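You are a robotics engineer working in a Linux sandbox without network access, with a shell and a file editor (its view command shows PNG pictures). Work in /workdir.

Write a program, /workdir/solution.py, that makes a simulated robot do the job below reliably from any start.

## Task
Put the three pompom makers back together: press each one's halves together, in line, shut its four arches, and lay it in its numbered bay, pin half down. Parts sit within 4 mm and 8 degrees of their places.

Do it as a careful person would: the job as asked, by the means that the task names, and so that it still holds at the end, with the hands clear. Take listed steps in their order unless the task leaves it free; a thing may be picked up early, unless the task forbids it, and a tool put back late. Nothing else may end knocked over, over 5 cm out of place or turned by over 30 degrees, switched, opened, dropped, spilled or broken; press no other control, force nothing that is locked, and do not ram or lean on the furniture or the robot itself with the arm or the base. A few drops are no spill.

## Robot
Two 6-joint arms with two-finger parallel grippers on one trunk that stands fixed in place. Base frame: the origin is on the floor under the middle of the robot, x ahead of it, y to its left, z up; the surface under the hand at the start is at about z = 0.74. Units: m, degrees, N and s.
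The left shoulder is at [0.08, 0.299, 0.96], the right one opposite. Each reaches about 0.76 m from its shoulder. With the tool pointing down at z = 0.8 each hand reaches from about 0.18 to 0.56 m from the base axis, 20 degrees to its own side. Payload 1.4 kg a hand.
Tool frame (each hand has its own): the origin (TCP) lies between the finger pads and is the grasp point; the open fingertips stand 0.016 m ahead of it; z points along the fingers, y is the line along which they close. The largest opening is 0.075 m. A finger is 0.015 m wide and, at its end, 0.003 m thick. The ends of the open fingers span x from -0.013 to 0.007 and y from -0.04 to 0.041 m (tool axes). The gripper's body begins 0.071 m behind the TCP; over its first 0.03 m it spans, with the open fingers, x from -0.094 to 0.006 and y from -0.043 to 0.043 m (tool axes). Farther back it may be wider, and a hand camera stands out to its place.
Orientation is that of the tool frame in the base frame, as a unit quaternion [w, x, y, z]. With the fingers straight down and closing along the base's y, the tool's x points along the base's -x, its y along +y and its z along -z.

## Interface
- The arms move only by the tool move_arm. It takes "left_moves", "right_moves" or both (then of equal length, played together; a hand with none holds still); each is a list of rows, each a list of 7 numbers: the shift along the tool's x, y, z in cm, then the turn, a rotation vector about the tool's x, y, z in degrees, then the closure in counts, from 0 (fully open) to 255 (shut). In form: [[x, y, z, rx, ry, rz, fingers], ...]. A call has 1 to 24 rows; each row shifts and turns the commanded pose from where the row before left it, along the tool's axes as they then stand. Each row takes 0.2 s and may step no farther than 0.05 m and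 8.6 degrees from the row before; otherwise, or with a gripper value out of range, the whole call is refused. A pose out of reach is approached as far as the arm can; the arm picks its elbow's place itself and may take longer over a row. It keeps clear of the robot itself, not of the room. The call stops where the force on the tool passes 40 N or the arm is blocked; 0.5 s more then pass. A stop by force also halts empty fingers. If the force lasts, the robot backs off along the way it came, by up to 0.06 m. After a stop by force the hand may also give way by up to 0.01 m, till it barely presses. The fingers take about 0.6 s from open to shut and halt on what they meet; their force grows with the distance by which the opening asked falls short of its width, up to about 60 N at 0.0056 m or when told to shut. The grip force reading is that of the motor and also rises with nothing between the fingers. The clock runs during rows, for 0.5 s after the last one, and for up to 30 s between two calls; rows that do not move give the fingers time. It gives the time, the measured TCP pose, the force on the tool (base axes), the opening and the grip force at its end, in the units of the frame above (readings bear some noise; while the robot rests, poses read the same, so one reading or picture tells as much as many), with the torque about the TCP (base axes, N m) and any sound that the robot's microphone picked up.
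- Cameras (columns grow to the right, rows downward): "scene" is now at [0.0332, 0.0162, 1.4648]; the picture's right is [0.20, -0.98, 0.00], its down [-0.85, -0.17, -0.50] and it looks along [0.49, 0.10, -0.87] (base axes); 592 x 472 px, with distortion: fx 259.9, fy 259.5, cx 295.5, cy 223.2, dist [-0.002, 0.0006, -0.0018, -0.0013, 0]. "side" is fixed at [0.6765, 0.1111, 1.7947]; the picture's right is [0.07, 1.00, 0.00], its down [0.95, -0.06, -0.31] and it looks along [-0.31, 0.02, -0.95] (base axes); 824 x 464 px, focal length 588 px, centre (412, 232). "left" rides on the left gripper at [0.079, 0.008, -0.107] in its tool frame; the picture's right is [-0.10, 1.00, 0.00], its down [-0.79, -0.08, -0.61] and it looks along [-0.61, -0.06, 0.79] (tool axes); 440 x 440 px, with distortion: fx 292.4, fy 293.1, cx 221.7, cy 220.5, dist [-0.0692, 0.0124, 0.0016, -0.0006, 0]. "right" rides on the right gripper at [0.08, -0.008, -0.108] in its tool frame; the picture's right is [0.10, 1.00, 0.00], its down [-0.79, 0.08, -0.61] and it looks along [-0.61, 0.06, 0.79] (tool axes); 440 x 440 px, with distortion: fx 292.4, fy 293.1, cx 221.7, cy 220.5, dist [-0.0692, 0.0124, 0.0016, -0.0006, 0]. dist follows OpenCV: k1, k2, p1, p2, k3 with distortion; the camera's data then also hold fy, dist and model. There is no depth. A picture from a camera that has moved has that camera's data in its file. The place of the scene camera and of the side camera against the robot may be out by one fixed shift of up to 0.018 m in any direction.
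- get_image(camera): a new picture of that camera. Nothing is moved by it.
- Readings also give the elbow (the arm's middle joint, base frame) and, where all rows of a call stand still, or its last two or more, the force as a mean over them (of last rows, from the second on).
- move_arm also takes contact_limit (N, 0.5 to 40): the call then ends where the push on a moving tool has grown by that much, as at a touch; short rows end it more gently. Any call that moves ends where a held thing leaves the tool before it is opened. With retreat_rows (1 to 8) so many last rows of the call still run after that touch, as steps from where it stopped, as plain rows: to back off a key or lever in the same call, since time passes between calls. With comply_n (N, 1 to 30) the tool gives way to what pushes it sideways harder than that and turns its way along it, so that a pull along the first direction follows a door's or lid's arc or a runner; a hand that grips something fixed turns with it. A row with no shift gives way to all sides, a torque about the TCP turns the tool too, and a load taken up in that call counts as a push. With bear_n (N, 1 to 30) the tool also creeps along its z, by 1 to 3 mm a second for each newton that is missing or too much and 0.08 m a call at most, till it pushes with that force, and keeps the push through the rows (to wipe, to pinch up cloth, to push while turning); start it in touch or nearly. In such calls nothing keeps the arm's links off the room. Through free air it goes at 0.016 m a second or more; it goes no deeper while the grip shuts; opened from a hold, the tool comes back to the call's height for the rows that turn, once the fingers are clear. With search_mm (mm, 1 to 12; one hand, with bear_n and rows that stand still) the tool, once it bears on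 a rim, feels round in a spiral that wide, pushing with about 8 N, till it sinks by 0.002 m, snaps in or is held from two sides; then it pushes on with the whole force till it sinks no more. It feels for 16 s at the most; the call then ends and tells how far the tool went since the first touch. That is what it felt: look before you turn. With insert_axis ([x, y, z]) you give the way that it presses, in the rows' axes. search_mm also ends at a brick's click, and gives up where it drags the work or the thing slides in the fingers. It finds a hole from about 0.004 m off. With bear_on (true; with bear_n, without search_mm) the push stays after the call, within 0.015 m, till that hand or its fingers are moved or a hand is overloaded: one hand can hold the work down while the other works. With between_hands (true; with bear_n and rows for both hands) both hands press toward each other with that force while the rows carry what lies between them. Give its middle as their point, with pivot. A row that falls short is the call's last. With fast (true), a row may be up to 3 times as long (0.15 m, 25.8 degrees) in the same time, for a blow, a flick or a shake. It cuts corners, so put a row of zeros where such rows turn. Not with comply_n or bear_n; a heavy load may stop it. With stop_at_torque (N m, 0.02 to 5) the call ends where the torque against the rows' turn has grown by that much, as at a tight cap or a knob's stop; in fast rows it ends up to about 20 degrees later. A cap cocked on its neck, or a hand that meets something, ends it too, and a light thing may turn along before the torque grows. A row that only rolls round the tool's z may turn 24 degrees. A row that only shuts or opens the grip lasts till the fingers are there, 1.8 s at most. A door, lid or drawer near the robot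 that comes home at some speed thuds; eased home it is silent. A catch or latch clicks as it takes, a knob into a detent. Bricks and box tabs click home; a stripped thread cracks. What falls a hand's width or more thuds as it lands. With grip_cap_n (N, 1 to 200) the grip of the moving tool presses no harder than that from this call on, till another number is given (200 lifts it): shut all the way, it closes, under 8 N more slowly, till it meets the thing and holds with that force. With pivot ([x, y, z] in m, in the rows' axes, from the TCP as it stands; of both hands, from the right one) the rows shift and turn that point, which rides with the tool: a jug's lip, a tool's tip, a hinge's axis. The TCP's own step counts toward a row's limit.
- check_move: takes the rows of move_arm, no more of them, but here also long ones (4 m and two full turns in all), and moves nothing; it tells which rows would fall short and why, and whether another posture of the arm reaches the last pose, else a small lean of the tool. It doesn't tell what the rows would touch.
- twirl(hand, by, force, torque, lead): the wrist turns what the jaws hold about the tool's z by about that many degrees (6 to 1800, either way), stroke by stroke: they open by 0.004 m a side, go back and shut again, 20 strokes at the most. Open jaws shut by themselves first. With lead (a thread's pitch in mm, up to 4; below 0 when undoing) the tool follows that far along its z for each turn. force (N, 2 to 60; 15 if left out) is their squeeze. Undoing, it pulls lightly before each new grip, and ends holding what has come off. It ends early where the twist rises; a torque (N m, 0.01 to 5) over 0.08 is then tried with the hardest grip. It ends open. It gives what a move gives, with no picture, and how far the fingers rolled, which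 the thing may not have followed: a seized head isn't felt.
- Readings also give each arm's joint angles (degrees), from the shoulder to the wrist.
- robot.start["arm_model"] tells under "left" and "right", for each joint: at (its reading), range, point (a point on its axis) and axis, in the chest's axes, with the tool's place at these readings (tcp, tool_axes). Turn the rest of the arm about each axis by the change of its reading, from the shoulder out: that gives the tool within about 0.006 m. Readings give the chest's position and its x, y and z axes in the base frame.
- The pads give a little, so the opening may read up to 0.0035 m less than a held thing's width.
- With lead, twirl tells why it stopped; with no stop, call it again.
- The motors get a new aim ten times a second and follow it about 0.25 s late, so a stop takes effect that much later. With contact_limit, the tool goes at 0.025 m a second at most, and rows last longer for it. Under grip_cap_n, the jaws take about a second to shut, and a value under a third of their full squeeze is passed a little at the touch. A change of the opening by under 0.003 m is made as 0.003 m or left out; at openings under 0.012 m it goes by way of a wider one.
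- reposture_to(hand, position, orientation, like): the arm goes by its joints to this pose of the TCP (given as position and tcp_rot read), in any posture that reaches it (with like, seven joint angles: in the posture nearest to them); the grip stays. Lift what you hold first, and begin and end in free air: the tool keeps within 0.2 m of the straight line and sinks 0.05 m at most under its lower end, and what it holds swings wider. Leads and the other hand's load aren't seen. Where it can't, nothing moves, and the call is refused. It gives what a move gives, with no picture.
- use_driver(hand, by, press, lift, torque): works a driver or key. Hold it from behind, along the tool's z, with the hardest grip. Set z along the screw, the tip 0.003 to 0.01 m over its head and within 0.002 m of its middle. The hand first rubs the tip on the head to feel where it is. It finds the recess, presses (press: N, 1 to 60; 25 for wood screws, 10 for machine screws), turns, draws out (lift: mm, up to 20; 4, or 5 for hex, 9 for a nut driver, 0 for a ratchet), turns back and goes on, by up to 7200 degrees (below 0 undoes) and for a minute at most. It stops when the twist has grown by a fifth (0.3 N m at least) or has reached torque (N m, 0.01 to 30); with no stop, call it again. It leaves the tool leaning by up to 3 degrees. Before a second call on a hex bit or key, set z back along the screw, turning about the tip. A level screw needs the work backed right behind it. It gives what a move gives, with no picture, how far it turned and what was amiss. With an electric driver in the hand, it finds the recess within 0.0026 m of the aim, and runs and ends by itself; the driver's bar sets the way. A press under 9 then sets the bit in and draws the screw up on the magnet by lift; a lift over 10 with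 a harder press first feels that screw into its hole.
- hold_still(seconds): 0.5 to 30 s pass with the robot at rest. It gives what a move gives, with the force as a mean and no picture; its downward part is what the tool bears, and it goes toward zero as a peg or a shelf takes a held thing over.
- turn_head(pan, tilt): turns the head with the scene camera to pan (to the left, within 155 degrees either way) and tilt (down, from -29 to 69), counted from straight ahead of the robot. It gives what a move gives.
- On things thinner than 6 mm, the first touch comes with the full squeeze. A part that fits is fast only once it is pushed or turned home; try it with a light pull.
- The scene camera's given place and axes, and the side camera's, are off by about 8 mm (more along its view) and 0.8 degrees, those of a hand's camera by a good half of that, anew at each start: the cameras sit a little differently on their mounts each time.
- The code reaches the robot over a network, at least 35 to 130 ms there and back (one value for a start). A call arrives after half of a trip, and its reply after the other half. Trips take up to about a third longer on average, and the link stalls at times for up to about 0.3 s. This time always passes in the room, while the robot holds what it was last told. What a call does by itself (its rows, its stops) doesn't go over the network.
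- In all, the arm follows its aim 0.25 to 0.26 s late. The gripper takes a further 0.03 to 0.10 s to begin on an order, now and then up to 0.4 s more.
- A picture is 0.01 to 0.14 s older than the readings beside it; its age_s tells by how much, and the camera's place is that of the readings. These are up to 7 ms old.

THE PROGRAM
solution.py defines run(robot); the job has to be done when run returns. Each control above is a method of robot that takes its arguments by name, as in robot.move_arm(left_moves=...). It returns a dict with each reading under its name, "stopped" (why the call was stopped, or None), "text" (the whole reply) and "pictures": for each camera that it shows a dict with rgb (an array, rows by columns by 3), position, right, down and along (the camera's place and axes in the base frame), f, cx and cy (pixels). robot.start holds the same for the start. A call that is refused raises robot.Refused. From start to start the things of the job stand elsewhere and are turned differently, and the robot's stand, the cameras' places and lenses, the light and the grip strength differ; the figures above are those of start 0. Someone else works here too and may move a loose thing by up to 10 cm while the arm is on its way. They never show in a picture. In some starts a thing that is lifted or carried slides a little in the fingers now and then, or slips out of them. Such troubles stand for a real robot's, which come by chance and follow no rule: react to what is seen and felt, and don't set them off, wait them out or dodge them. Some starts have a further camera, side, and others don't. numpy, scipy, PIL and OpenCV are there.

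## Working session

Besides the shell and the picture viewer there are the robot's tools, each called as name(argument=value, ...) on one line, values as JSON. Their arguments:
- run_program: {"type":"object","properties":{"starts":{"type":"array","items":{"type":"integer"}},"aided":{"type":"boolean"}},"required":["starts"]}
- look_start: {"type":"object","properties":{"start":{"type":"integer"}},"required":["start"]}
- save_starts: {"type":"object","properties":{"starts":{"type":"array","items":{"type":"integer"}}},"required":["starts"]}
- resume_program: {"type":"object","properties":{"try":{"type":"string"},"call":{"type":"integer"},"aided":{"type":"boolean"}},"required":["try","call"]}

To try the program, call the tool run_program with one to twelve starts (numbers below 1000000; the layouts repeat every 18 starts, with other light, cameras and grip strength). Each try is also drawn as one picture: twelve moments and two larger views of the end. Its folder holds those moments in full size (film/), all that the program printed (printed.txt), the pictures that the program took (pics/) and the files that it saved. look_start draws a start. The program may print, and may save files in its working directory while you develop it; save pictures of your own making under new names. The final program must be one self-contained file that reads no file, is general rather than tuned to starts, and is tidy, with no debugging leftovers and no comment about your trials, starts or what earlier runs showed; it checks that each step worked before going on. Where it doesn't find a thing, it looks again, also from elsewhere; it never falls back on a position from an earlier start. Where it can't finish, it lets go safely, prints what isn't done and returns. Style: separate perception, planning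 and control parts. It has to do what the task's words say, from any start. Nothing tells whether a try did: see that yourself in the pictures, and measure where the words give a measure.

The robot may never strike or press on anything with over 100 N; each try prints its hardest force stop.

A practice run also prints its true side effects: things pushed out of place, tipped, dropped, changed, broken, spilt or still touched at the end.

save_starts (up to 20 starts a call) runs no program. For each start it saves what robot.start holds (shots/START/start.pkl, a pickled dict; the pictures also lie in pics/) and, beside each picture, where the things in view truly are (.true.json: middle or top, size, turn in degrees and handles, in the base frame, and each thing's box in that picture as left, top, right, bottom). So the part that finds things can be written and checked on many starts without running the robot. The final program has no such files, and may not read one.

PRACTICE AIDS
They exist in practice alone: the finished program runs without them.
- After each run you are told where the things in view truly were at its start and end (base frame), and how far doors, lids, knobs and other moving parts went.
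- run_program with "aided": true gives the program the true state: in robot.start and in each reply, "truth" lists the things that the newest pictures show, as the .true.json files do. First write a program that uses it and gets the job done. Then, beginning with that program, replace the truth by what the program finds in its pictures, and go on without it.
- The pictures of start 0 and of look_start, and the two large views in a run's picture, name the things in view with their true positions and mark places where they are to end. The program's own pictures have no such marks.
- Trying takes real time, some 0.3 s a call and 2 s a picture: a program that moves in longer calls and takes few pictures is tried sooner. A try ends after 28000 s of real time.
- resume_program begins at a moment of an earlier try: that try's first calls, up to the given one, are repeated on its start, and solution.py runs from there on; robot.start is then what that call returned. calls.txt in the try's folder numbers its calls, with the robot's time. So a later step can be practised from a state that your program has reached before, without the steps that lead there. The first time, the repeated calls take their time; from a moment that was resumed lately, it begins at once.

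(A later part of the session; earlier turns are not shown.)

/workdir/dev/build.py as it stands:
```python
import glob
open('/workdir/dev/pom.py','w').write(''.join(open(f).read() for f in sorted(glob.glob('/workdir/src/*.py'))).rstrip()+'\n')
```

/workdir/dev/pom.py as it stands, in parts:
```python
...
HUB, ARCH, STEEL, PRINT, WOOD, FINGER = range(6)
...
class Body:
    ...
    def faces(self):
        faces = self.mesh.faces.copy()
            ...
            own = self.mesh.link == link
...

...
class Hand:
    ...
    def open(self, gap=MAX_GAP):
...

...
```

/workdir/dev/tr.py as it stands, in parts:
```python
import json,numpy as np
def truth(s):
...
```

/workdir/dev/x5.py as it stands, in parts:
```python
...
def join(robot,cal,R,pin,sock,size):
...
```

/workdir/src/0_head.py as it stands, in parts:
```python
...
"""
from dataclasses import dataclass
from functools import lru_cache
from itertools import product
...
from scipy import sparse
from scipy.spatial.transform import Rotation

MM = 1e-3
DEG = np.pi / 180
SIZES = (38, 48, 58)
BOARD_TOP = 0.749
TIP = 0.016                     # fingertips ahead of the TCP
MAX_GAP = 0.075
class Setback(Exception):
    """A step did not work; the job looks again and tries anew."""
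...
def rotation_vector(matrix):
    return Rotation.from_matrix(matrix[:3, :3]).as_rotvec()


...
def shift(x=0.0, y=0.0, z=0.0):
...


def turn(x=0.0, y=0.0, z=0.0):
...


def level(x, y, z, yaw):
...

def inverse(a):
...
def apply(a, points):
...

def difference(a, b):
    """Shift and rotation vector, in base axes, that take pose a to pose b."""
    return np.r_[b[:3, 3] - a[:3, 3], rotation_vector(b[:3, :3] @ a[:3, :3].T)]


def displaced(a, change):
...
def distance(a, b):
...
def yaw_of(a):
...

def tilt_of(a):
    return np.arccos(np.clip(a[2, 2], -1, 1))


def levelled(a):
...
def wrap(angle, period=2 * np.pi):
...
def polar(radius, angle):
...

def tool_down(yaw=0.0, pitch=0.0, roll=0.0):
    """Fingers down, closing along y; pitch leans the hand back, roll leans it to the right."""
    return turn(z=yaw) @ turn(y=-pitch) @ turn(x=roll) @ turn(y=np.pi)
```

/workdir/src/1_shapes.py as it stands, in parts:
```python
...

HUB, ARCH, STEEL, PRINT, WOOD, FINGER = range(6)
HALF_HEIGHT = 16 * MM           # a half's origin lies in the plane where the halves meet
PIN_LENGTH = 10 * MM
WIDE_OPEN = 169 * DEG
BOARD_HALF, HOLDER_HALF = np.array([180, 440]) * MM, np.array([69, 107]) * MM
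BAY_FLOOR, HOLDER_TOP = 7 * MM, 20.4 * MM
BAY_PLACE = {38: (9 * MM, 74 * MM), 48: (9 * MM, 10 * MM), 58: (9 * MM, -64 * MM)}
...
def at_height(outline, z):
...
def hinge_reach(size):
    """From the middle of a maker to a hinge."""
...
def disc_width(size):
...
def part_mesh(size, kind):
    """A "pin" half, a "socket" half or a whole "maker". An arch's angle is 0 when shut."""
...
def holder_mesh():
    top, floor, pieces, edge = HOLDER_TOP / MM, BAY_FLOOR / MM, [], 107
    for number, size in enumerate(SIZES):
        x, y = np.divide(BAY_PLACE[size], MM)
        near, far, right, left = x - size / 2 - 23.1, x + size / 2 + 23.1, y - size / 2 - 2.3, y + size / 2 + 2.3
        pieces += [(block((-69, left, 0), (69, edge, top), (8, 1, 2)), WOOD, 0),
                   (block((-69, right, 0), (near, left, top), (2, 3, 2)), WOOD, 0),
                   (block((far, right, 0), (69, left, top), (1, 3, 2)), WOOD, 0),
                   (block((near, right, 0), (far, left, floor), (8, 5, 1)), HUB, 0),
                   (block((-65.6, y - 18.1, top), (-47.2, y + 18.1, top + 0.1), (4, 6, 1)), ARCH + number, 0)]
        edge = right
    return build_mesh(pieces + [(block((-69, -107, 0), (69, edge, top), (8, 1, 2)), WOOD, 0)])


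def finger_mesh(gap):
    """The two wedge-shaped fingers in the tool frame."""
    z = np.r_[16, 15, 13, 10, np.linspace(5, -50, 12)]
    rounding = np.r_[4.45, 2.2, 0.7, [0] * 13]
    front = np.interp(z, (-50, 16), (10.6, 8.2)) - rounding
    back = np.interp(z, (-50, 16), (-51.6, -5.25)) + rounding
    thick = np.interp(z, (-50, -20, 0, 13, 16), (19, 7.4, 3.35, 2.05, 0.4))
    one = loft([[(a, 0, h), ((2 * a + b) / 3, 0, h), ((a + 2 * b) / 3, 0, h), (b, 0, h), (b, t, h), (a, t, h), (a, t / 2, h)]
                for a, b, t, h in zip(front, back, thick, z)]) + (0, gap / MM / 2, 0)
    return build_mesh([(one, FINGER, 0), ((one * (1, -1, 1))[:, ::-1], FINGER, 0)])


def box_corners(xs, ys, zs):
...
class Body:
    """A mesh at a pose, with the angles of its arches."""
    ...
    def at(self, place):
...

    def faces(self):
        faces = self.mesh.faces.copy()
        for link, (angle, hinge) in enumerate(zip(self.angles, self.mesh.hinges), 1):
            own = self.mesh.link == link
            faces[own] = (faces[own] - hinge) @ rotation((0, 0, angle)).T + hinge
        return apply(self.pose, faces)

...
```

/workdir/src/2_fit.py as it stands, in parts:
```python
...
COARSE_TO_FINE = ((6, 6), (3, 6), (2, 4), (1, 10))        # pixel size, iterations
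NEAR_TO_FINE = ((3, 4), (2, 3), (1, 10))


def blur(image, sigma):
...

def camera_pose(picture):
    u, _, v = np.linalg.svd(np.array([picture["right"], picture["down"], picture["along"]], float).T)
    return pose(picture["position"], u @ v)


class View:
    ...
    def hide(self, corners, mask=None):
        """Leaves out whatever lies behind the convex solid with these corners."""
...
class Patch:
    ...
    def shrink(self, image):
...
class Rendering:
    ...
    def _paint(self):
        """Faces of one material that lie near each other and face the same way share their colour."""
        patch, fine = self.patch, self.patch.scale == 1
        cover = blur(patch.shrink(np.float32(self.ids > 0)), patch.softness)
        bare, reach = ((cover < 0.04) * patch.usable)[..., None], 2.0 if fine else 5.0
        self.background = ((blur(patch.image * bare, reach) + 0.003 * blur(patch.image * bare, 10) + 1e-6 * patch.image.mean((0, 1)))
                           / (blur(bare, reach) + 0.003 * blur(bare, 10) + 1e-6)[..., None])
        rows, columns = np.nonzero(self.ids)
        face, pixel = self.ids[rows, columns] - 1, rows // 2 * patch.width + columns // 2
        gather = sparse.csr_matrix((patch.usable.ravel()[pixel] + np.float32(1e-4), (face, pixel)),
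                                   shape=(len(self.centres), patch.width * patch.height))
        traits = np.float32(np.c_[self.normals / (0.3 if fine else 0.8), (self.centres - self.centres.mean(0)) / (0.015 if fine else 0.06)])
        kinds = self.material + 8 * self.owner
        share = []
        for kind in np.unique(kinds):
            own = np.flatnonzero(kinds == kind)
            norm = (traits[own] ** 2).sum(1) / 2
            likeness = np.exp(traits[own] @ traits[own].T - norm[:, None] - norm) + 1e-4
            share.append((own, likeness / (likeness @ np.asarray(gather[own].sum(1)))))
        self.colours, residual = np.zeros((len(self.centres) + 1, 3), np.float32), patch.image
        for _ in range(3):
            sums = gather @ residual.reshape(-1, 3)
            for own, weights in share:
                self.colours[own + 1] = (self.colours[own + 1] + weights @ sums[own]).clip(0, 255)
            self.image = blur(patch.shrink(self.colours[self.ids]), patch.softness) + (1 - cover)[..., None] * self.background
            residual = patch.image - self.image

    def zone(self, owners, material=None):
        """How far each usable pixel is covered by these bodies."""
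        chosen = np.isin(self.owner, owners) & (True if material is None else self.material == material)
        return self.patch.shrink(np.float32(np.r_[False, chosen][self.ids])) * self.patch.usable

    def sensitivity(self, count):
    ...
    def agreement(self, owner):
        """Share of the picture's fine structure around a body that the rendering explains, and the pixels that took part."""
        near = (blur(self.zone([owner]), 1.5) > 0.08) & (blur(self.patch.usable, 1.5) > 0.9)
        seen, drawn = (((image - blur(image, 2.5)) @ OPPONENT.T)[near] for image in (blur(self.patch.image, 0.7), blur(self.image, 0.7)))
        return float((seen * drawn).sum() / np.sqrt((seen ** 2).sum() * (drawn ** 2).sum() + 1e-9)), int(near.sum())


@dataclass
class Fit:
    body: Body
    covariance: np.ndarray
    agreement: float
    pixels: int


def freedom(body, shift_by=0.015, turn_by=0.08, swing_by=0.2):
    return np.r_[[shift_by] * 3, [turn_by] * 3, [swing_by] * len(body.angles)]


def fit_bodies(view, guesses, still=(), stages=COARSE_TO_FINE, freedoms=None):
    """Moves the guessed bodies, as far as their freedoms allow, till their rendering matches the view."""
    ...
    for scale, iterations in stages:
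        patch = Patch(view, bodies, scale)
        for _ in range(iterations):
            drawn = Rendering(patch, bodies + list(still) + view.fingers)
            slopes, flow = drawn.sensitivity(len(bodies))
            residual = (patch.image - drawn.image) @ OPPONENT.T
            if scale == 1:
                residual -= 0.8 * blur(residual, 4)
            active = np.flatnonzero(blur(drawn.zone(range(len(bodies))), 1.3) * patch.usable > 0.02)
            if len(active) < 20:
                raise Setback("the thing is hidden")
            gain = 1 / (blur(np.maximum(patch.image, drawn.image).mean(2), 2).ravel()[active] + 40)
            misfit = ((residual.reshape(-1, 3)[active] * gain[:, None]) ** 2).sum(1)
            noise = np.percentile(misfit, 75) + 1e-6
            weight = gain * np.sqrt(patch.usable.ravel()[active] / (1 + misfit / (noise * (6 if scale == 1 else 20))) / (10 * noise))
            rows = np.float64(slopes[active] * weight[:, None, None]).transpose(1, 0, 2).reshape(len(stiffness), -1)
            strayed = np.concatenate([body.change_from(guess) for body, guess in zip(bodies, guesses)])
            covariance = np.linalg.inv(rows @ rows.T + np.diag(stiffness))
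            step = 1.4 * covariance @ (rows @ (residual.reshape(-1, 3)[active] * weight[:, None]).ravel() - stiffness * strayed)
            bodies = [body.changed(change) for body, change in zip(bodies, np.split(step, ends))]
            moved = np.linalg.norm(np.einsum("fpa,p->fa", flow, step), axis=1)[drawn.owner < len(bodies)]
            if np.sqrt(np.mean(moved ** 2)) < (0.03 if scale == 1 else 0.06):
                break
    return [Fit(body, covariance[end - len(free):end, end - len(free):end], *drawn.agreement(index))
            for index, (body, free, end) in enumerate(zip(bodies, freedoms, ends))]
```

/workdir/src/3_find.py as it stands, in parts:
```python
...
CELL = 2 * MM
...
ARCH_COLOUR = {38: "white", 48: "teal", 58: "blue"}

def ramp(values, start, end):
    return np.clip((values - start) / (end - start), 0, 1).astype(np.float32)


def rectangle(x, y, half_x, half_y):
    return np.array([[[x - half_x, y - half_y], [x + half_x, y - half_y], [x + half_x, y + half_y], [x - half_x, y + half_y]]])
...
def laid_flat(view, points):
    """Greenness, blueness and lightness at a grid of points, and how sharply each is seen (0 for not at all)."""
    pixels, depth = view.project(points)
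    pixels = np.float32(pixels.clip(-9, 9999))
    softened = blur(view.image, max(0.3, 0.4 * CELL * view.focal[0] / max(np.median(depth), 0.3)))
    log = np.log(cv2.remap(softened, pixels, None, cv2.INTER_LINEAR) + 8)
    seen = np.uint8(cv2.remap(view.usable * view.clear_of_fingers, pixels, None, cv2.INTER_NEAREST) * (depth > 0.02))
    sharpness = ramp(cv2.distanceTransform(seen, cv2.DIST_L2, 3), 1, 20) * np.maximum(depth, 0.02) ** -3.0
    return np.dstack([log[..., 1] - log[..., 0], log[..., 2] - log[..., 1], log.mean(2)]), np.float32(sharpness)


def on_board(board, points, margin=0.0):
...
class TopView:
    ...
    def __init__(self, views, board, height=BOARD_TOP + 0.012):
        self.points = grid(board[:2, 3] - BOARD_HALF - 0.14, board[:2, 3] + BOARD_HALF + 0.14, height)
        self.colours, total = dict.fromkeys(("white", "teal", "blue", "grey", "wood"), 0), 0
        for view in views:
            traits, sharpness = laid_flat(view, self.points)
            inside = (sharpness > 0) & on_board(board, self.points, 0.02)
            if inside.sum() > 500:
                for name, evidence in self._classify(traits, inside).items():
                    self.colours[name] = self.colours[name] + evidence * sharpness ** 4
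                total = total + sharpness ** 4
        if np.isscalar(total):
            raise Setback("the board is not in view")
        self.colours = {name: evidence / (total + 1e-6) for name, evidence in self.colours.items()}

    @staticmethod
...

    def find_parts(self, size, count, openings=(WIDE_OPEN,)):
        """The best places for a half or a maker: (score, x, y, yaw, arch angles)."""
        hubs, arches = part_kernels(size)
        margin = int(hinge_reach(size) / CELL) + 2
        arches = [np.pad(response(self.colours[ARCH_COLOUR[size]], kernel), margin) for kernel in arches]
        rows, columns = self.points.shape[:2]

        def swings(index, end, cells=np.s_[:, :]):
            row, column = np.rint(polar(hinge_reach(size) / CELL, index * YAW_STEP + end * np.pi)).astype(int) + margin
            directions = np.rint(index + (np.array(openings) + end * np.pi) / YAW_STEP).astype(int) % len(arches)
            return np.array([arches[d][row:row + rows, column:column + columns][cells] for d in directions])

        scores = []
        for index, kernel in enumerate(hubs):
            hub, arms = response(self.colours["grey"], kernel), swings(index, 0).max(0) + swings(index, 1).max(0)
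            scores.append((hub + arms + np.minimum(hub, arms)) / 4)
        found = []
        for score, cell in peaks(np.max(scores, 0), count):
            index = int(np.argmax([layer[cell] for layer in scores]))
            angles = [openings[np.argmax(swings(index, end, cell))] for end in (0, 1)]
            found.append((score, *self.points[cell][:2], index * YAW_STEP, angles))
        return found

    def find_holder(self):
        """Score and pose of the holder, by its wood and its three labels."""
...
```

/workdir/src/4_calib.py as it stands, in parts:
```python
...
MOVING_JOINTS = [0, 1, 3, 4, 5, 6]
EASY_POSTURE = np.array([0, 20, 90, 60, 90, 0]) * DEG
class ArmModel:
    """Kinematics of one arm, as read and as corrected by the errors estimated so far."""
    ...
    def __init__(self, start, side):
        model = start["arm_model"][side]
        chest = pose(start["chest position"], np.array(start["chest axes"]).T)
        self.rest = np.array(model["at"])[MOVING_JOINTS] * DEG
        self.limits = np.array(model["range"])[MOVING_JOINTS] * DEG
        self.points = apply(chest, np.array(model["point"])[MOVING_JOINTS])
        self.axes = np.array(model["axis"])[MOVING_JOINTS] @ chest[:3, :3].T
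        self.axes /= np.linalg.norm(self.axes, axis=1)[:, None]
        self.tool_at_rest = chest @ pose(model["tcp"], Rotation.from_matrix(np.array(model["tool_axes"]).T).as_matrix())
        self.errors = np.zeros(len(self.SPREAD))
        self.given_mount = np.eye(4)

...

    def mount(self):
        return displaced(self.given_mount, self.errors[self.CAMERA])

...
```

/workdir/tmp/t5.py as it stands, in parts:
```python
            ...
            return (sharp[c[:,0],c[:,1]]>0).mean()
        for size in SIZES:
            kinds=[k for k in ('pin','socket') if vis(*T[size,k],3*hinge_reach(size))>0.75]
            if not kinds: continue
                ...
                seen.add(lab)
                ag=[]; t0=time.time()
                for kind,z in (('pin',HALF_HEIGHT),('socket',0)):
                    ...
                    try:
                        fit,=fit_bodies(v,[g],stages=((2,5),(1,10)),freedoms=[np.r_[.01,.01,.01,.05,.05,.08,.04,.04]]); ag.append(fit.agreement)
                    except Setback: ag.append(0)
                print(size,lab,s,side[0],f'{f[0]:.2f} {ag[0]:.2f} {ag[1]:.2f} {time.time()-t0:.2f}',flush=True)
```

```bash
cd /workdir; export OMP_NUM_THREADS=1; python - <<'E'
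p='/workdir/src/2_fit.py'; s=open(p).read()
s=s.replace('''    def zone(self, owners, material=None):
        """How far each usable pixel is covered by these bodies."""
        chosen = np.isin(self.owner, owners) & (True if material is None else self.material == material)
        return self.patch.shrink(np.float32(np.r_[False, chosen][self.ids])) * self.patch.usable
''','''    def zone(self, chosen):
        """How far each usable pixel is covered by the chosen faces."""
        return self.patch.shrink(np.float32(np.r_[False, chosen][self.ids])) * self.patch.usable
''')
s=s.replace("near = (blur(self.zone([owner]), 1.5)","near = (blur(self.zone(self.owner == owner), 1.5)")
s=s.replace("blur(drawn.zone(range(len(bodies))), 1.3)","blur(drawn.zone(drawn.owner < len(bodies)), 1.3)")
s=s.replace('''int(near.sum())


@dataclass''','''int(near.sum())

    def tints(self, owner):
        """Colour traits that the picture shows on each link of a body; NaN where too little of it shows."""
        tints = np.full((len(self.bodies[owner].angles) + 1, 3), np.nan)
        for link in range(len(tints)):
            weight = self.zone((self.owner == owner) & (self.link == link) & (self.material <= ARCH)) ** 4
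            if weight.sum() > 12:
                tints[link] = colour_traits(np.tensordot(weight, self.patch.image, 2) / weight.sum())
        return tints


@dataclass''')
s=s.replace("    pixels: int\n","    pixels: int\n    tints: np.ndarray\n")
s=s.replace("*drawn.agreement(index))\n","*drawn.agreement(index), drawn.tints(index))\n")
s=s.replace('''def camera_pose(picture):''','''def colour_traits(rgb):
    """Greenness, blueness and lightness; a change of light shifts them alike for all colours."""
    log = np.log(rgb + 8)
    return np.stack([log[..., 1] - log[..., 0], log[..., 2] - log[..., 1], log.mean(-1)], -1)


def camera_pose(picture):''')
open(p,'w').write(s)
p='/workdir/src/3_find.py'; s=open(p).read()
s=s.replace("    log = np.log(cv2.remap(softened, pixels, None, cv2.INTER_LINEAR) + 8)\n","")
s=s.replace("np.dstack([log[..., 1] - log[..., 0], log[..., 2] - log[..., 1], log.mean(2)]), np.float32(sharpness)","colour_traits(cv2.remap(softened, pixels, None, cv2.INTER_LINEAR)), np.float32(sharpness)")
s=s.replace("Greenness, blueness and lightness at a grid","Colour traits at a grid")
open(p,'w').write(s)
p='/workdir/tmp/t5.py'; s=open(p).read()
s=s.replace("ag=[]; t0","ag=[]; ti=[]; t0").replace("ag.append(fit.agreement)","ag.append(fit.agreement); ti.append(fit.tints)").replace("ag.append(0)","ag.append(0); ti.append(np.full((3,3),np.nan))")
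s=s.replace("{time.time()-t0:.2f}',flush","{time.time()-t0:.2f}',*ti[int(np.argmax(ag))].ravel().round(2),flush")
open(p,'w').write(s)
E
python dev/build.py; python tmp/t5.py 0 > tmp/a.txt & python tmp/t5.py 1 > tmp/b.txt; wait; cat tmp/a.txt tmp/b.txt > tmp/c.txt; cat > tmp/t6.py <<'E'
import numpy as np
np.set_printoptions(precision=2,suppress=True,linewidth=200)
R=[l.split() for l in open('/workdir/tmp/c.txt')]
for size in ('38','48','58'):
    for lab in ('pin','socket'):
        a=np.array([[float(x) for x in r[4:]] for r in R if r[0]==size and r[1]==lab]); t=a[:,4:].reshape(-1,3,3)
        d=(t[:,1:]-t[:,:1]).reshape(-1,3)
        print(size,lab,'hub',np.nanpercentile(t[:,0],(0,50,100),axis=0).T.tolist().__repr__()[:0],np.nanpercentile(t[:,0,:2],(0,100),axis=0).T.ravel(),'arch-hub',*np.nanpercentile(d,(0,5,50,100),axis=0).T)
for r in R:
    if r[0]=='38' and r[1] in('none','dup') and max(float(r[5]),float(r[6]))>0.72:
        t=np.array(r[8:],float).reshape(3,3); print(*r[1:7],t[0,:2],(t[1:]-t[0]).ravel())
E
python tmp/t6.py
```

```text
38 pin hub  [-0.2   0.1  -0.14  0.03] arch-hub [-0.09  0.02  0.03  0.12] [-0.1  -0.01  0.    0.08] [0.02 0.7  0.83 1.1 ]
38 socket hub  [-0.17 -0.01 -0.12  0.  ] arch-hub [-0.03 -0.01  0.01  0.04] [-0.04 -0.03 -0.01  0.02] [-0.18  0.07  0.39  0.76]
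48 pin hub  [-0.11 -0.02 -0.09 -0.02] arch-hub [0.53 0.58 0.71 0.78] [0.01 0.02 0.04 0.05] [-0.08 -0.03  0.2   0.35]
48 socket hub  [-0.17  0.11 -0.1   0.05] arch-hub [0.16 0.49 0.64 0.74] [-0.04  0.    0.03  0.04] [-0.43 -0.4  -0.21  0.07]
58 pin hub  [-0.11  0.02 -0.13 -0.02] arch-hub [0.22 0.22 0.24 0.31] [0.53 0.53 0.56 0.6 ] [-0.12 -0.05  0.08  0.28]
58 socket hub  [-0.06 -0.04 -0.07 -0.03] arch-hub [0.14 0.15 0.23 0.26] [0.42 0.44 0.57 0.6 ] [-0.44 -0.43 -0.27 -0.22]
none 0 l 0.31 0.82 0.73 [-0.06 -0.07] [ 0.05  0.02  0.77 -0.1  -0.12  0.24]
none 0 l 0.25 0.75 0.74 [-0.05 -0.07] [0.03 0.01 0.15 0.02 0.01 0.07]
none 0 l 0.25 0.76 0.80 [-0.03 -0.06] [ 0.    0.    0.05  0.   -0.01  0.01]
none 2 l 0.21 0.56 0.75 [-0.05 -0.05] [-0.01 -0.01 -0.04 -0.02 -0.01 -0.18]
none 2 r 0.18 0.72 0.77 [-0.06 -0.06] [ 0.57  0.02 -0.17  0.5   0.01 -0.25]
none 2 r 0.18 0.74 0.77 [-0.03 -0.07] [-0.01 -0.02 -0.02 -0.02 -0.02 -0.09]
none 4 l 0.30 0.90 0.72 [-0.07 -0.04] [0.69 0.05 0.26 0.74 0.04 0.15]
none 6 l 0.24 0.76 0.76 [-0.08 -0.09] [ 0.01  0.01 -0.02  0.01  0.01  0.04]
none 10 l 0.34 0.76 0.69 [-0.07 -0.02] [ 0.   -0.01  0.03  0.    0.    0.  ]
none 10 l 0.28 0.72 0.74 [-0.07 -0.04] [  nan   nan   nan -0.01 -0.02  1.  ]
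none 10 l 0.27 0.79 0.74 [-0.08 -0.06] [ 0.   -0.01  0.24 -0.01  0.02 -0.91]
none 14 l 0.37 0.79 0.60 [-0.07 -0.11] [ 0.   -0.02  0.28  0.02  0.04 -0.91]
none 14 l 0.30 0.76 0.63 [-0.07 -0.11] [-0.01 -0.01  0.26  0.01  0.04 -0.95]
none 14 l 0.26 0.74 0.71 [-0.09 -0.14] [ 0.01  0.02  0.31  0.02  0.07 -0.96]
none 16 l 0.22 0.76 0.80 [0.03 0.3 ] [-0.22 -0.52  0.49 -0.05 -0.35  0.98]
none 20 l 0.21 0.72 0.77 [0.01 0.  ] [-0.02 -0.02 -0.07 -0.01  0.   -0.08]
dup 20 l 0.18 0.96 0.69 [-0.05 -0.04] [ 0.04  0.02  1.1   0.02 -0.01  0.9 ]
none 20 r 0.28 0.82 0.74 [-0.04 -0.05] [0.04 0.06 0.29 0.   0.   0.08]
none 22 l 0.28 0.87 0.68 [-0.08 -0.09] [0.58 0.04 0.35 0.67 0.03 0.17]
none 22 l 0.25 0.63 0.77 [-0.07 -0.1 ] [  nan   nan   nan -0.02  0.   -0.04]
none 22 r 0.26 0.75 0.77 [-0.02 -0.1 ] [-0.01 -0.01 -0.07 -0.01  0.   -0.03]
none 28 r 0.26 0.74 0.67 [-0.11 -0.16] [ 0.06  0.07 -0.06  0.08  0.1   0.  ]
none 34 l 0.43 0.77 0.76 [-0.12 -0.14] [ 0.11  0.1   0.7   0.11  0.13 -0.38]
none 34 l 0.36 0.87 0.78 [0.01 0.  ] [-0.01  0.02 -0.07  0.   -0.03  0.82]
none 34 l 0.33 0.85 0.76 [-0.05  0.03] [ 0.05 -0.02 -0.17  0.04 -0.07  0.97]
none 1 l 0.25 0.75 0.74 [-0.04 -0.05] [0.04 0.03 0.41 0.04 0.03 0.27]
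none 1 r 0.19 0.70 0.73 [ 0.   -0.03] [-0.01 -0.01 -0.07 -0.06 -0.05 -0.1 ]
dup 5 r 0.18 0.78 0.71 [-0.09 -0.11] [0.04 0.03 0.46 0.03 0.02 0.46]
none 7 l 0.23 0.77 0.67 [-0.09 -0.08] [ 0.    0.    0.    0.   -0.02  0.08]
none 11 r 0.29 0.87 0.86 [-0.06 -0.04] [ 0.03 -0.01  1.03   nan   nan   nan]
none 19 l 0.37 0.89 0.57 [-0.04 -0.05] [0.78 0.04 0.21 0.69 0.04 0.09]
none 23 l 0.26 0.75 0.79 [-0.01 -0.02] [  nan   nan   nan -0.02 -0.04  0.77]
none 23 l 0.26 0.63 0.77 [-0.    0.01] [-0.01 -0.02  0.   -0.03 -0.03 -0.01]
none 27 l 0.22 0.82 0.79 [-0.03 -0.05] [-0.02  0.   -0.03  0.01  0.01  0.05]
dup 27 r 0.20 0.73 0.88 [-0.03 -0.03] [ 0.01 -0.01  0.4   0.01 -0.02  0.38]
none 31 l 0.35 0.82 0.66 [-0.02 -0.03] [-0.01  0.    0.02  0.02  0.01 -0.03]
none 31 l 0.31 0.79 0.68 [-0.02 -0.05] [-0.01  0.02 -0.58  0.01 -0.02  0.52]
```

```bash
cd /workdir; grep -n -i -B1 -A1 "reach" runs/016_start0/calls_full.txt | cut -c1-400 | head -20; grep -h -A22 "^#159" runs/016_start0/calls_full.txt | cut -c1-250 | head -30; head -24 runs/017_start0/printed.txt | cut -c1-120; grep -h -i "heard" runs/01*/calls_full.txt | sort | uniq -c
```

```text
566-left_elbow: [0.159, 0.2518, 1.208]
567:left hand out of reach, approached as far as the arm can: row 4 (row 4: the arm would meet the robot's body; short by 0.007 m and 0.0 degrees)
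568-right_position: [0.3563, 0.0329, 0.8032]
--
593-left_elbow: [0.16, 0.252, 1.2079]
594:left hand out of reach, approached as far as the arm can: row 1 (row 1: the arm would meet the robot's body; short by 0.008 m and 1.0 degrees)
595-right_position: [0.3563, 0.0329, 0.8032]
#159 get_image {'camera': 'side'} stopped=None
   
#160 move_arm {'left_moves': 12} stopped=None
   clock: 256.6
left_position: [0.3458, 0.1238, 0.7769]
left_tcp_rot: [0.072, -0.151, 0.935, -0.314]
left_contact_force: [-1.8, 1.4, 1.7]
left_torque: [-0.05, -0.08, -0.06]
left_finger_gap: 0.0
left_grip_force: 0.1
left_joint angles: [13.2, 26.8, 0.0, 136.6, -7.4, 60.2, 38.0]
left_elbow: [0.196, 0.2679, 1.1959]
right_position: [0.3564, 0.033, 0.8032]
right_tcp_rot: [-0.08, -0.16, 0.931, 0.319]
right_contact_force: [-2.4, -1.7, 9.4]
right_torque: [0.1, -0.12, 0.01]
right_finger_gap: 0.0
right_grip_force: 0.0
right_joint angles: [33.8, 51.1, 0.0, 81.4, 39.8, 52.3, 16.8]
right_elbow: [0.2469, -0.1751, 1.1262]
left joints allow a turn about the tool's z of: [160.0, -80.0]
chest position: [-0.0, 0.0001, 0.9602]
chest axes: [[1.0, 0.0, 0.0001], [0.0, 1.0, 0.0], [-0.0001, 0.0, 1.0]]
0.08 0.757 (0, 0, 0) (0.17, "the arm would meet the robot's body")
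0.08 0.757 (20, 0, -35) (0.289, "the arm would meet the robot's body")
0.08 0.757 (45, 0, -35) (0.301, "the arm would meet the robot's body")
0.08 0.757 (0, 0, -35) (0.262, "the arm would meet the robot's body")
0.08 0.757 (-30, 0, -35) (0.206, "the arm would meet the robot's body")
0.08 0.757 (70, 0, -35) (0.29, "the arm would meet the robot's body")
0.08 0.757 (-90, 0, 0) (0.208, "the arm would meet the robot's body")
0.08 0.757 (0, -20, 0) (0.156, "the arm would meet the robot's body")
0.08 0.757 (0, 25, 0) (0.315, "the arm would meet the robot's body")
0.08 0.757 (-60, 20, 0) (0.235, "the arm would meet the robot's body")
0.08 0.8 (0, 0, 0) (0.17, "the arm would meet the robot's body")
0.08 0.8 (20, 0, -35) (0.194, "the arm would meet the robot's body")
0.08 0.8 (-90, 0, 0) (0.186, "the arm would meet the robot's body")
0.08 0.9 (0, 0, 0) every row is in reach
0.08 0.9 (20, 0, -35) every row is in reach
0.08 0.9 (-90, 0, 0) every row is in reach
0.3 0.757 (0, 0, 0) (0.204, "the arm would meet the robot's body")
0.3 0.757 (20, 0, -35) (0.287, "the arm would meet the robot's body")
0.3 0.757 (-90, 0, 0) (0.208, "the arm would meet the robot's body")
0.3 0.8 (0, 0, 0) (0.226, "the arm would meet the robot's body")
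0.3 0.8 (20, 0, -35) (0.205, "the arm would meet the robot's body")
0.3 0.8 (-90, 0, 0) (0.185, "the arm would meet the robot's body")
0.3 0.9 (0, 0, 0) (0.196, "the arm would meet the robot's body")
0.3 0.9 (20, 0, -35) (0.228, "the arm would meet the robot's body")
      1 heard: snap
```

```bash
cd /workdir; sed -n 1,30p src/3_find.py | head -5; grep -n "tints\|def zone\|colour_traits" src/*.py; sed -n 25,45p runs/017_start0/printed.txt | cut -c1-160; grep -h "stopped=" runs/*/calls_full.txt | grep -v "stopped=None" | cut -c1-260 | head
```

```text
# =============================================================================================
# Perception: finding things by their colour and outline
# =============================================================================================
src/2_fit.py:15:def colour_traits(rgb):
src/2_fit.py:163:    def zone(self, chosen):
src/2_fit.py:196:    def tints(self, owner):
src/2_fit.py:198:        tints = np.full((len(self.bodies[owner].angles) + 1, 3), np.nan)
src/2_fit.py:199:        for link in range(len(tints)):
src/2_fit.py:202:                tints[link] = colour_traits(np.tensordot(weight, self.patch.image, 2) / weight.sum())
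src/2_fit.py:203:        return tints
src/2_fit.py:212:    tints: np.ndarray
src/2_fit.py:247:    return [Fit(body, covariance[end - len(free):end, end - len(free):end], *drawn.agreement(index), drawn.tints(index))
src/3_find.py:71:    return colour_traits(cv2.remap(softened, pixels, None, cv2.INTER_LINEAR)), np.float32(sharpness)
0.3 0.9 (-90, 0, 0) (0.156, "the arm would meet the robot's body")
left hand would fall short: row 22, 23 (row 22: the arm would meet the robot's body; short by 0.006 m and 0.0 degrees; no clear posture reaches the last pose fr
hands 0 (0.021, 'the arm would meet the other arm')
hands 10 (-0.009, 'the arm would meet the other arm')
hands 20 (-0.041, 'the arm would meet the other arm')
hands 35 every row is in reach
```

```bash
cd /workdir; mkdir -p tmp/src_v1; cp src/*.py tmp/src_v1/; python - <<'E'
def sub(path, *pairs):
    s=open(path).read()
    for a,b in pairs:
        assert a in s,(path,a)
        s=s.replace(a,b)
    open(path,'w').write(s)
sub('/workdir/src/0_head.py',
("Rotation.from_matrix(matrix[:3, :3]).as_rotvec()","Rotation.from_matrix(matrix[..., :3, :3]).as_rotvec()"),
('''def difference(a, b):
    """Shift and rotation vector, in base axes, that take pose a to pose b."""
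    return np.r_[b[:3, 3] - a[:3, 3], rotation_vector(b[:3, :3] @ a[:3, :3].T)]
''','''def apply_all(poses, points):
    return points @ poses[..., :3, :3].swapaxes(-1, -2) + poses[..., None, :3, 3]


def raised(a, height):
    return shift(z=height) @ a


def difference(a, b):
    """Shift and rotation vector, in base axes, that take pose a to pose b."""
    turned = rotation_vector(b[..., :3, :3] @ a[..., :3, :3].swapaxes(-1, -2))
    return np.concatenate([b[..., :3, 3] - a[..., :3, 3], turned], -1)
'''),
('''def tool_down(''','''def ramp(values, start, end):
    return np.clip((values - start) / (end - start), 0, 1).astype(np.float32)


def tool_down('''),
('''def tilt_of(a):''','''def heading_of(tools):
    """The direction in which a tool's camera looks, seen from above."""
    return np.arctan2(-tools[..., 1, 0], -tools[..., 0, 0])


def tilt_of(a):'''))
sub('/workdir/src/1_shapes.py',
("HUB, ARCH, STEEL, PRINT, WOOD, FINGER = range(6)\n","HUB, ARCH, STEEL, PRINT, WOOD, FINGER = range(6)\nLABEL = {38: 6, 48: 7, 58: 8}\nHOLDER = (0, \"holder\")          # things are named (size, kind)\n"),
("PIN_LENGTH = 10 * MM\n","REST = {\"pin\": HALF_HEIGHT, \"socket\": 0.0, \"maker\": HALF_HEIGHT, \"holder\": 0.0}      # origin over the underside\n"),
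("    for number, size in enumerate(SIZES):\n        x, y = np.divide","    for size in SIZES:\n        x, y = np.divide"),
("ARCH + number, 0)]","LABEL[size], 0)]"),
('''def finger_mesh(gap):''','''def bay_pose(holder, size):
    """Where a maker lies in its bay."""
    return levelled(holder) @ shift(*BAY_PLACE[size], BAY_FLOOR + HALF_HEIGHT)


def finger_mesh(gap):'''),
('''    def faces(self):''','''    def facing(self, yaw):
        """The same part, described so that its x axis points to the side of this direction."""
        if abs(wrap(yaw_of(self.pose) - yaw)) <= np.pi / 2:
            return self
        return Body(self.mesh, self.pose @ turn(z=np.pi), self.angles.reshape(-1, 2)[:, ::-1].ravel())

    def faces(self):'''))
sub('/workdir/src/2_fit.py',
("kinds = self.material + 8 * self.owner","kinds = self.material + 16 * self.owner"),
('''        """Colour traits that the picture shows on each link of a body; NaN where too little of it shows."""
        tints = np.full((len(self.bodies[owner].angles) + 1, 3), np.nan)
        for link in range(len(tints)):
            weight = self.zone((self.owner == owner) & (self.link == link) & (self.material <= ARCH)) ** 4
            if weight.sum() > 12:
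                tints[link] = colour_traits(''','''        """Colour traits that the picture shows on a body, for each (material, link) of which enough shows."""
        tints, own = {}, self.owner == owner
        for material, link in set(zip(self.material[own], self.link[own])):
            weight = self.zone(own & (self.material == material) & (self.link == link)) ** 4
            if weight.sum() > 12:
                tints[material, link] = colour_traits('''),
("    tints: np.ndarray\n","    tints: dict\n"),
("NEAR_TO_FINE = ((3, 4), (2, 3), (1, 10))\n","FAR_TO_FINE = ((10, 6),) + COARSE_TO_FINE\nNEAR_TO_FINE = ((3, 4), (2, 3), (1, 10))\n"),
('''def freedom(body, shift_by=0.015, turn_by=0.08, swing_by=0.2):
    return np.r_[[shift_by] * 3, [turn_by] * 3, [swing_by] * len(body.angles)]
''','''def freedom(body, slide=0.015, rise=0.015, tilt=0.08, spin=0.08, swing=0.2):
    """How far a body and its arches may be from a guess."""
    return np.r_[slide, slide, rise, tilt, tilt, spin, [swing] * len(body.angles)]
'''))
sub('/workdir/src/3_find.py',
('''def ramp(values, start, end):
    return np.clip((values - start) / (end - start), 0, 1).astype(np.float32)


''',''),
('''        self.colours, total = dict.fromkeys(("white", "teal", "blue", "grey", "wood"), 0), 0
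''','''        self.colours, self.sharpness = dict.fromkeys(("white", "teal", "blue", "grey", "wood"), 0), {}
'''),
('''                total = total + sharpness ** 4
        if np.isscalar(total):
            raise Setback("the board is not in view")
        self.colours = {name: evidence / (total + 1e-6) for name, evidence in self.colours.items()}
''','''                self.sharpness[view] = sharpness
        if not self.sharpness:
            raise Setback("the board is not in view")
        total = sum(sharpness ** 4 for sharpness in self.sharpness.values()) + 1e-6
        self.colours = {name: evidence / total for name, evidence in self.colours.items()}
'''),
('''    def find_parts(self''','''    def best_view(self, body):
        cells = np.rint((body.faces()[::20, 0, :2] - self.points[0, 0, :2]) / CELL).astype(int)
        cells = tuple(cells.clip(0, np.subtract(self.points.shape[:2], 1)).T)
        return max(self.sharpness, key=lambda view: np.mean(self.sharpness[view][cells] ** 0.2))

    def find_parts(self'''))
open('/workdir/src/3_find.py','a').write('''

# =============================================================================================
# Perception: telling what a thing is
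# =============================================================================================

ANY_OPENING = tuple(np.arange(0, 171, 10) * DEG)


@dataclass
class Sighting:
    merit: float
    name: tuple
    view: View
    fit: Fit


def colour_match(tint, size):
    """How well a tint, taken against the grey hub, goes with the colour of this size (0 to 1)."""
    green, blue, light = tint
    if ARCH_COLOUR[size] == "white":
        return ramp(light, -0.05, 0.25) * ramp(green + blue, -0.22, -0.1) * ramp(max(green, blue), 0.3, 0.15)
    return ramp(green, 0.15, 0.45) * ramp(blue, 0.35, 0.2) if ARCH_COLOUR[size] == "teal" else ramp(blue, 0.15, 0.4)


def colour_matches(fit, name):
    """The match of each arch, or of each coloured label, that shows."""
    if name == HOLDER:
        reference, pieces = (WOOD, 0), [((LABEL[size], 0), size) for size in SIZES[1:]]
    else:
        reference, pieces = (HUB, 0), [((ARCH, link + 1), name[0]) for link in range(len(fit.body.angles))]
    return [colour_match(fit.tints[piece] - fit.tints[reference], size) for piece, size in pieces
            if piece in fit.tints and reference in fit.tints]


def convincing(fit, name):
    matches = colour_matches(fit, name)
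    if name == HOLDER:
        return fit.agreement > 0.38 and min(matches, default=1) > 0.4
    return fit.agreement > 0.62 and np.mean(matches or 0) > 0.35


def sight(view, name, guess, score=0.0, still=(), **limits):
    """A sighting of the named thing close to a guess, or None."""
    stages = FAR_TO_FINE if name == HOLDER or distance(view.camera, guess.pose) < 0.3 else NEAR_TO_FINE
    try:
        fit, = fit_bodies(view, [guess], still, stages, [freedom(guess, **limits)])
    except Setback:
        return None
    if not convincing(fit, name):
        return None
    return Sighting(score + fit.agreement + 0.2 * np.mean(colour_matches(fit, name) or 0), name, view, fit)


def recognise_holder(top):
    score, place = top.find_holder()
    guess = Body(holder_mesh(), place)
    return sight(top.best_view(guess), HOLDER, guess, score, slide=0.03, rise=0.03)


def recognise_parts(top, size, kinds, openings=(WIDE_OPEN,)):
    """The likeliest sightings of these kinds of one size, each in a place of its own."""
    options, scores = {kind: [None] for kind in kinds}, []
    for score, x, y, yaw, angles in top.find_parts(size, 6, openings):
        if score < (0.75 * scores[len(kinds) - 1] if len(scores) >= len(kinds) else 0.14):
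            break
        found = []
        for kind in kinds:
            guess = Body(part_mesh(size, kind), level(x, y, BOARD_TOP + REST[kind], yaw), angles * (1 + (kind == "maker")))
            found.append(sight(top.best_view(guess), (size, kind), guess, score, slide=0.01, rise=0.01, tilt=0.05, swing=0.08))
            options[kind] += filter(None, found[-1:])
        scores += [score] * any(found)
    choices = [list(filter(None, choice)) for choice in product(*options.values())]
    apart = [choice for choice in choices if len(choice) < 2 or distance(choice[0].fit.body.pose, choice[1].fit.body.pose) > 0.04]
    return max(apart, key=lambda choice: sum(sighting.merit for sighting in choice))
''')
s=open('/workdir/src/4_calib.py').read()
a=s.index('        self.errors = np.zeros(len(self.SPREAD))'); b=s.index('    def mount(self):')
s=s[:a]+'''        self.twists = np.zeros((6, 4, 4))
        self.twists[:, :3, :3], self.twists[:, :3, 3] = np.cross(np.eye(3), self.axes[:, None]), np.cross(self.points, self.axes)
        self.errors = np.zeros(len(self.SPREAD))
        self.given_mount = inverse(self.tool(self.rest, False)) @ camera_pose(start["pictures"][side])

    def forward(self, joints, true=True):
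        """Pose of the tool and its rates of change with the joints, for one posture or many."""
        errors = self.errors * true
        swings = (joints - self.rest + errors[self.OFFSETS] + errors[self.GAINS] * (joints - EASY_POSTURE))[..., None, None]
        steps = np.eye(4) + np.sin(swings) * self.twists + (1 - np.cos(swings)) * (self.twists @ self.twists)
        links = [displaced(pose(self.points[0]), errors[self.BASE]) @ pose(-self.points[0])]
        for joint in range(6):
            links.append(links[-1] @ steps[..., joint, :, :])
        tool, links = links[-1] @ self.tool_at_rest, np.stack(links[1:], -3)
        axes = (links[..., :3, :3] @ self.axes[..., None])[..., 0]
        levers = tool[..., None, :3, 3] - (links[..., :3, :3] @ self.points[..., None])[..., 0] - links[..., :3, 3]
        return tool, np.concatenate([np.cross(axes, levers), axes], -1).swapaxes(-1, -2)

    def tool(self, joints, true=True):
        return self.forward(joints, true)[0]

    def solve(self, goals, seeds, within=2e-5, rounds=25):
        """Joints for many tool poses, and which of them are reached."""
        joints, pending = np.array(seeds, float), np.arange(len(goals))
        for _ in range(rounds):
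            if not len(pending):
                break
            tools, rates = self.forward(joints[pending])
            errors = difference(tools, goals[pending])
            far = np.abs(errors).max(1) > within
            pending, rates, errors = pending[far], rates[far], errors[far, :, None]
            steps = np.linalg.solve(rates.swapaxes(1, 2) @ rates + 1e-5 * np.eye(6), rates.swapaxes(1, 2) @ errors)[..., 0]
            steps *= np.minimum(1, 0.5 / np.abs(steps).max(1, keepdims=True))
            joints[pending] = np.clip(joints[pending] + steps, *self.limits.T)
        return joints, ~np.isin(np.arange(len(goals)), pending)

    def posture(self, goals):
        """A first guess of the joints for these tool poses."""
        outward = goals[:, :2, 3] - 0.2 * goals[:, :2, 2] - self.points[0, :2]
        bearing = np.arctan2(outward[:, 1], outward[:, 0])
        seeds = np.tile(EASY_POSTURE, (len(goals), 1))
        seeds[:, 0] = bearing * self.axes[0, 2]
        seeds[:, 5] = wrap(bearing - heading_of(goals)) * (self.axes[5] @ self.tool_at_rest[:3, 2])
        return seeds

    def reach(self, goal, seed=None):
        """Joints for one tool pose."""
        joints, reached = self.solve(goal[None], self.posture(goal[None]) if seed is None else [seed])
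        if not reached[0]:
            raise Setback("a place is out of reach")
        return joints[0]

    def ease(self, joints):
        """How far the joints are from their limits and the elbow from stretched."""
        spare = np.minimum(joints - self.limits[:, 0], self.limits[:, 1] - joints).min(-1)
        return np.minimum(spare, (joints[..., 2] - 25 * DEG) / 2)

'''+s[b:]
open('/workdir/src/4_calib.py','w').write(s)
E
cat > src/5_control.py <<'E'


# =============================================================================================
# Control: one arm with its gripper and camera
# =============================================================================================

SIDES = {"left": 1, "right": -1}
OWN_GRIPPER = np.r_[box_corners((7,), (-100, 100), (-47, -80)), box_corners((-40,), (-100, 100), (-77, -80))]
FINGER_HULL = np.r_[box_corners((-5.5, 8.5), (0, 2.5), (16,)), box_corners((-52, 11), (0, 19), (-50,))]
BODY_HULLS = (np.r_[box_corners((-52, 11), (-25, 25), (-50,)), box_corners((-95, 11), (-50, 50), (-71, -200))],
              box_corners((0, 100), (-30, 30), (-90, -140)))


def finger_hulls(gap):
    return [(FINGER_HULL + (0, gap / 2, 0)) * (1, side, 1) for side in (1, -1)]


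class HandView(View):
    """A picture of a hand's camera, with the hand's own body and the other hand left out."""

    def __init__(self, hand, picture):
        super().__init__(picture, hand.arm.camera(hand.joints))
        self.arm, self.joints, self.gap = hand.arm, hand.joints, hand.gap
        self.hide(apply(hand.pose, OWN_GRIPPER))
        for hull in finger_hulls(hand.gap):
            self.hide(apply(hand.pose, hull), self.clear_of_fingers)
        for hull in (*finger_hulls(hand.partner.gap), *BODY_HULLS):
            self.hide(apply(hand.partner.pose, hull))
        self.follow_calibration()

    def follow_calibration(self):
        self.camera = self.arm.camera(self.joints)
        self.fingers = [Body(finger_mesh(self.gap), self.arm.tool(self.joints))]


class Hand:
    """Brings the tool to true poses in spite of soft joints and friction."""

    FRICTION = np.array([0.27, 0.7, 0.43, 0.4, 0.33, 0.42]) * DEG       # how far each joint trails its command
    STIFFNESS = np.array([80, 80, 80, 10, 10, 10])                      # N m per radian
    STILL = 0.05 * DEG
    NUDGING = [2, 3, 4]                                                 # joints with short levers

    def __init__(self, robot, side):
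        self.robot, self.side, self.sign = robot, side, SIDES[side]
        self.arm = ArmModel(robot.start, side)
        self.joints, self.lead = self.arm.rest, np.zeros(6)             # the command is joints + lead
        self.closure, self.heard, self.partner = 0, "", None
        self.load, self.load_width = None, 0.0                          # the held body, in the tool frame
        self.home = shift(0.23, 0.46 * self.sign, 0.95) @ tool_down(0.6 * self.sign)
        self._read(robot.start)

    @property
    def pose(self):
        return self.arm.tool(self.joints)

    @property
    def parked(self):
        return distance(self.pose, self.home) < 0.06

    def _read(self, reply):
        """Takes the joint readings, refined by the position reading."""
        def reading(name):
            return np.array(reply[f"{self.side}_{name}"])

        joints = reading("joint angles")[MOVING_JOINTS] * DEG
        tool, rates = self.arm.forward(joints, False)
        joints += np.linalg.pinv(rates[:3]) @ (reading("position") - tool[:3, 3])
        self.lead, self.joints = self.lead - (joints - self.joints), joints
        self.gap = float(reading("finger_gap"))

    def _send(self, commands, **options):
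        """Commands these joint angles, row by row."""
        for first in range(0, len(commands), 24):
            part = np.array([self.joints + self.lead, *commands[first:first + 24]])
            poses = self.arm.tool(part, False)
            steps = np.linalg.inv(poses[:-1]) @ poses[1:]
            rows = [[*row, self.closure] for row in np.c_[steps[:, :3, 3] * 100, rotation_vector(steps) / DEG].tolist()]
            try:
                reply = self.robot.move_arm(**{self.side + "_moves": rows}, **options)
            except self.robot.Refused as refusal:
                raise Setback(f"the {self.side} hand's move was refused: {refusal}") from refusal
            self.lead = part[-1] - self.joints
            self._read(reply)
            self.partner._read(reply)
            self.heard = reply["text"].partition("heard:")[2].partition("\n")[0]
            trouble = reply["stopped"] or f"{self.side} hand out of reach" in reply["text"] and "out of reach"
            if trouble:
                self.lead = np.zeros(6)
            if self.load and self.gap < self.load_width - 4 * MM:
                self.load, trouble = None, "the part slipped out"
            if trouble:
                raise Setback(f"the {self.side} hand was stopped: {trouble}")

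    def _track(self, goals, step):
        """Joint angles along straight lines through the goals."""
        track, here = [self.joints], self.pose
        for goal in goals:
            change = difference(here, goal)
            count = int(max(np.linalg.norm(change[:3]) / step, np.linalg.norm(change[3:]) / (6 * DEG))) + 1
            for share in np.arange(1, count + 1) / count:
                track.append(self.arm.reach(displaced(here, change * share), track[-1]))
            here = goal
        return track

    def _drive(self, track, touching=False):
        """Follows the track, leading each joint that has to move by its friction."""
        lead, commands, anchor = np.clip(self.lead, -self.FRICTION / 2, self.FRICTION / 2), [], track[0]
        for joints in track[1:]:
            moving = np.abs(joints - anchor) > self.STILL
            lead = np.where(moving, self.FRICTION * np.clip((joints - anchor) / (2 * self.STILL), -1, 1), lead)
            anchor = np.where(moving, joints, anchor)
            commands.append(joints + lead)
        wound = self.lead - np.clip(self.lead, -2 * self.FRICTION, 2 * self.FRICTION)
        self._send([self.joints + self.lead - wound * share for share in (0.5, 1) if wound.any()] + commands)
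        if not touching:
            trust = np.interp(np.abs(self.joints - track[0]) / DEG, (0.1, 0.2, 2, 10), (0, 0.3, 0.3, 0.8))
            self.lead = np.clip(self.lead + trust * (lead - self.lead), -1.25 * self.FRICTION, 1.25 * self.FRICTION)

    def move(self, *goals, step=0.02, touching=False):
        """Moves along straight lines; touching says that the tool may end up held back by something."""
        self._drive(self._track(goals, step), touching)

    def nudge(self, goal, within=1 * MM, slack=1.0, tries=5):
        """Corrects a small error of position; in height, slack times as much will do."""
        for _ in range(tries):
            tool, rates = self.arm.forward(self.joints)
            error = (goal - tool)[:3, 3]
            if abs(error[2]) < slack * within and np.linalg.norm(error[:2]) < within:
                return
            weight = np.array([1, 1, 1 / slack])
            joints = self.joints.copy()
            joints[self.NUDGING] += np.linalg.lstsq(np.r_[rates[:3, self.NUDGING] * weight[:, None], 0.02 * np.eye(3)],
                                                    np.r_[0.85 * error * weight, 0, 0, 0], rcond=None)[0]
            self._drive([self.joints, joints])

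    def go(self, goal):
        """Swings through free air to a pose, the tool's point on a straight line where the arm allows."""
        start, target = self.pose, self.arm.reach(goal)
        count = int(max(distance(start, goal) / 0.03, np.abs(target - self.joints).sum() / (9 * DEG),
                        np.linalg.norm(difference(start, goal)[3:]) / (5 * DEG))) + 1
        shares = np.r_[np.arange(count), count - 0.5, count - 0.15, count][:, None] / count
        between = self.joints + (target - self.joints) * shares
        poses = self.arm.tool(between)
        poses[:, :3, 3] = start[:3, 3] + (goal - start)[:3, 3] * shares
        straight, reached = self.arm.solve(poses, between)
        self._drive(straight if reached.all() else between)

    def park(self):
        if not self.parked:
            self.go(self.home)

    def bear_down(self, force, point=(0, 0, TIP), rows=4):
        """Winds the soft joints up so that this point of the tool bears down on what it touches."""
        tool, rates = self.arm.forward(self.joints)
        lead = rates.T @ np.r_[0, 0, -force, np.cross(tool[:3, :3] @ point, (0, 0, -force))] / self.STIFFNESS
        self._send([self.joints + self.lead + (lead - self.lead) * share for share in np.arange(1, rows + 1) / rows])

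    def open(self, gap=MAX_GAP):
        closure, self.load = round(255 * (1 - min(gap / MAX_GAP, 1))), None
        if closure != self.closure:
            self.closure = closure
            self._send([self.joints + self.lead])

    def shut(self, force):
        if self.closure != 255:
            self.closure = 255
            self._send([self.joints + self.lead] * 3, grip_cap_n=force)

    def view(self):
        return HandView(self, self.robot.get_image(camera=self.side)["pictures"][self.side])
E
cat > src/6_plan.py <<'E'


# =============================================================================================
# Planning: grips, ways and places to work
# =============================================================================================

FROM_PADS = shift(-1.5 * MM, 0, -9.5 * MM)      # the TCP, from where the pads grip
FROM_TIPS = shift(-1.5 * MM, 0, -TIP)
FAR_LOOK, NEAR_LOOK, HUB_LOOK = shift(z=-0.09), shift(z=-0.035), shift(z=-0.06)
HUB_TOP = shift(z=17 * MM)
STAND_FRONT, STAND_TOP = 0.15, 0.835
BULKS = np.array([(0, 0, 16, 48), (0, 0, -80, 64), (80, 0, -107, 50)]) * MM      # balls around the hand: x, y, z, radius
SWEEP_START, SWEEP_END = 205 * DEG, -4 * DEG
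SWEPT_END = {"right": 0, "left": 1}
BENCH_YAW = -55 * DEG
DETOUR = 1.5                                    # cost of setting a thing down once more


@dataclass(frozen=True)
class Hold:
    """A way to grip a part: the pads' height on it, its width there, and the headings that suit."""
    height: float
    width: float
    opening: float
    force: float
    headings: tuple

    def grips(self, pitch_weight):
        """Tool poses in the part's frame, with their costs."""
        options = list(product(self.headings, (0, 180), (-20, -10, 0, 10, 20, 28, 35, 40, 45)))
        grips = [shift(z=self.height) @ tool_down((heading + flip) * DEG, pitch * DEG) @ FROM_PADS for heading, flip, pitch in options]
        heading, _, pitch = np.array(options).T
        return np.array(grips), pitch_weight * (pitch / 30) ** 2 + 0.2 * (heading / 45) ** 2 * (max(self.headings) < 60)


def ring_hold(size):
    return Hold(6.5 * MM, size * MM, (size + 15) * MM, 30, (0, -15, 15, -30, 30, -45, 45))


def hold_for(name, body):
    """A pin half is taken by its boss, a shut maker by its upper ring, all else by the disc on top."""
    size, kind = name
    if kind == "pin":
        return Hold(-3.5 * MM, 8.3 * MM, 26 * MM, 25, tuple(range(-80, 81, 20)))
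    if kind == "maker" and is_shut(body):
        return ring_hold(size)
    return Hold(14.5 * MM, disc_width(size) - 1.6 * MM, disc_width(size) + 16 * MM, 40, (0, -15, 15, -30, 30))


def is_shut(body):
    return np.abs(body.angles).max() < 15 * DEG


def sweep_point(size, side, angle):
    """Where the fingertips push, in the maker's frame, when that hand's arches stand at this angle."""
    hinge = turn(z=SWEPT_END[side] * np.pi) @ shift(hinge_reach(size)) @ turn(z=angle)
    return pose(apply(hinge, (-hinge_reach(size), -(size / 2 + 3) * MM, -9.5 * MM)))


def sweep_zone(size):
    """Points, in the maker's frame, over which arches and fingertips pass."""
    reach = hinge_reach(size)
    arches = polar(np.linspace(0.2, 1, 6)[:, None] * (2 * reach + 11 * MM), np.linspace(180, 355, 24) * DEG)
    fingers = polar(np.linspace(0.5, 1, 3)[:, None] * (np.hypot(reach, size / 2 * MM) + 14 * MM), np.linspace(0, 80, 8) * DEG)
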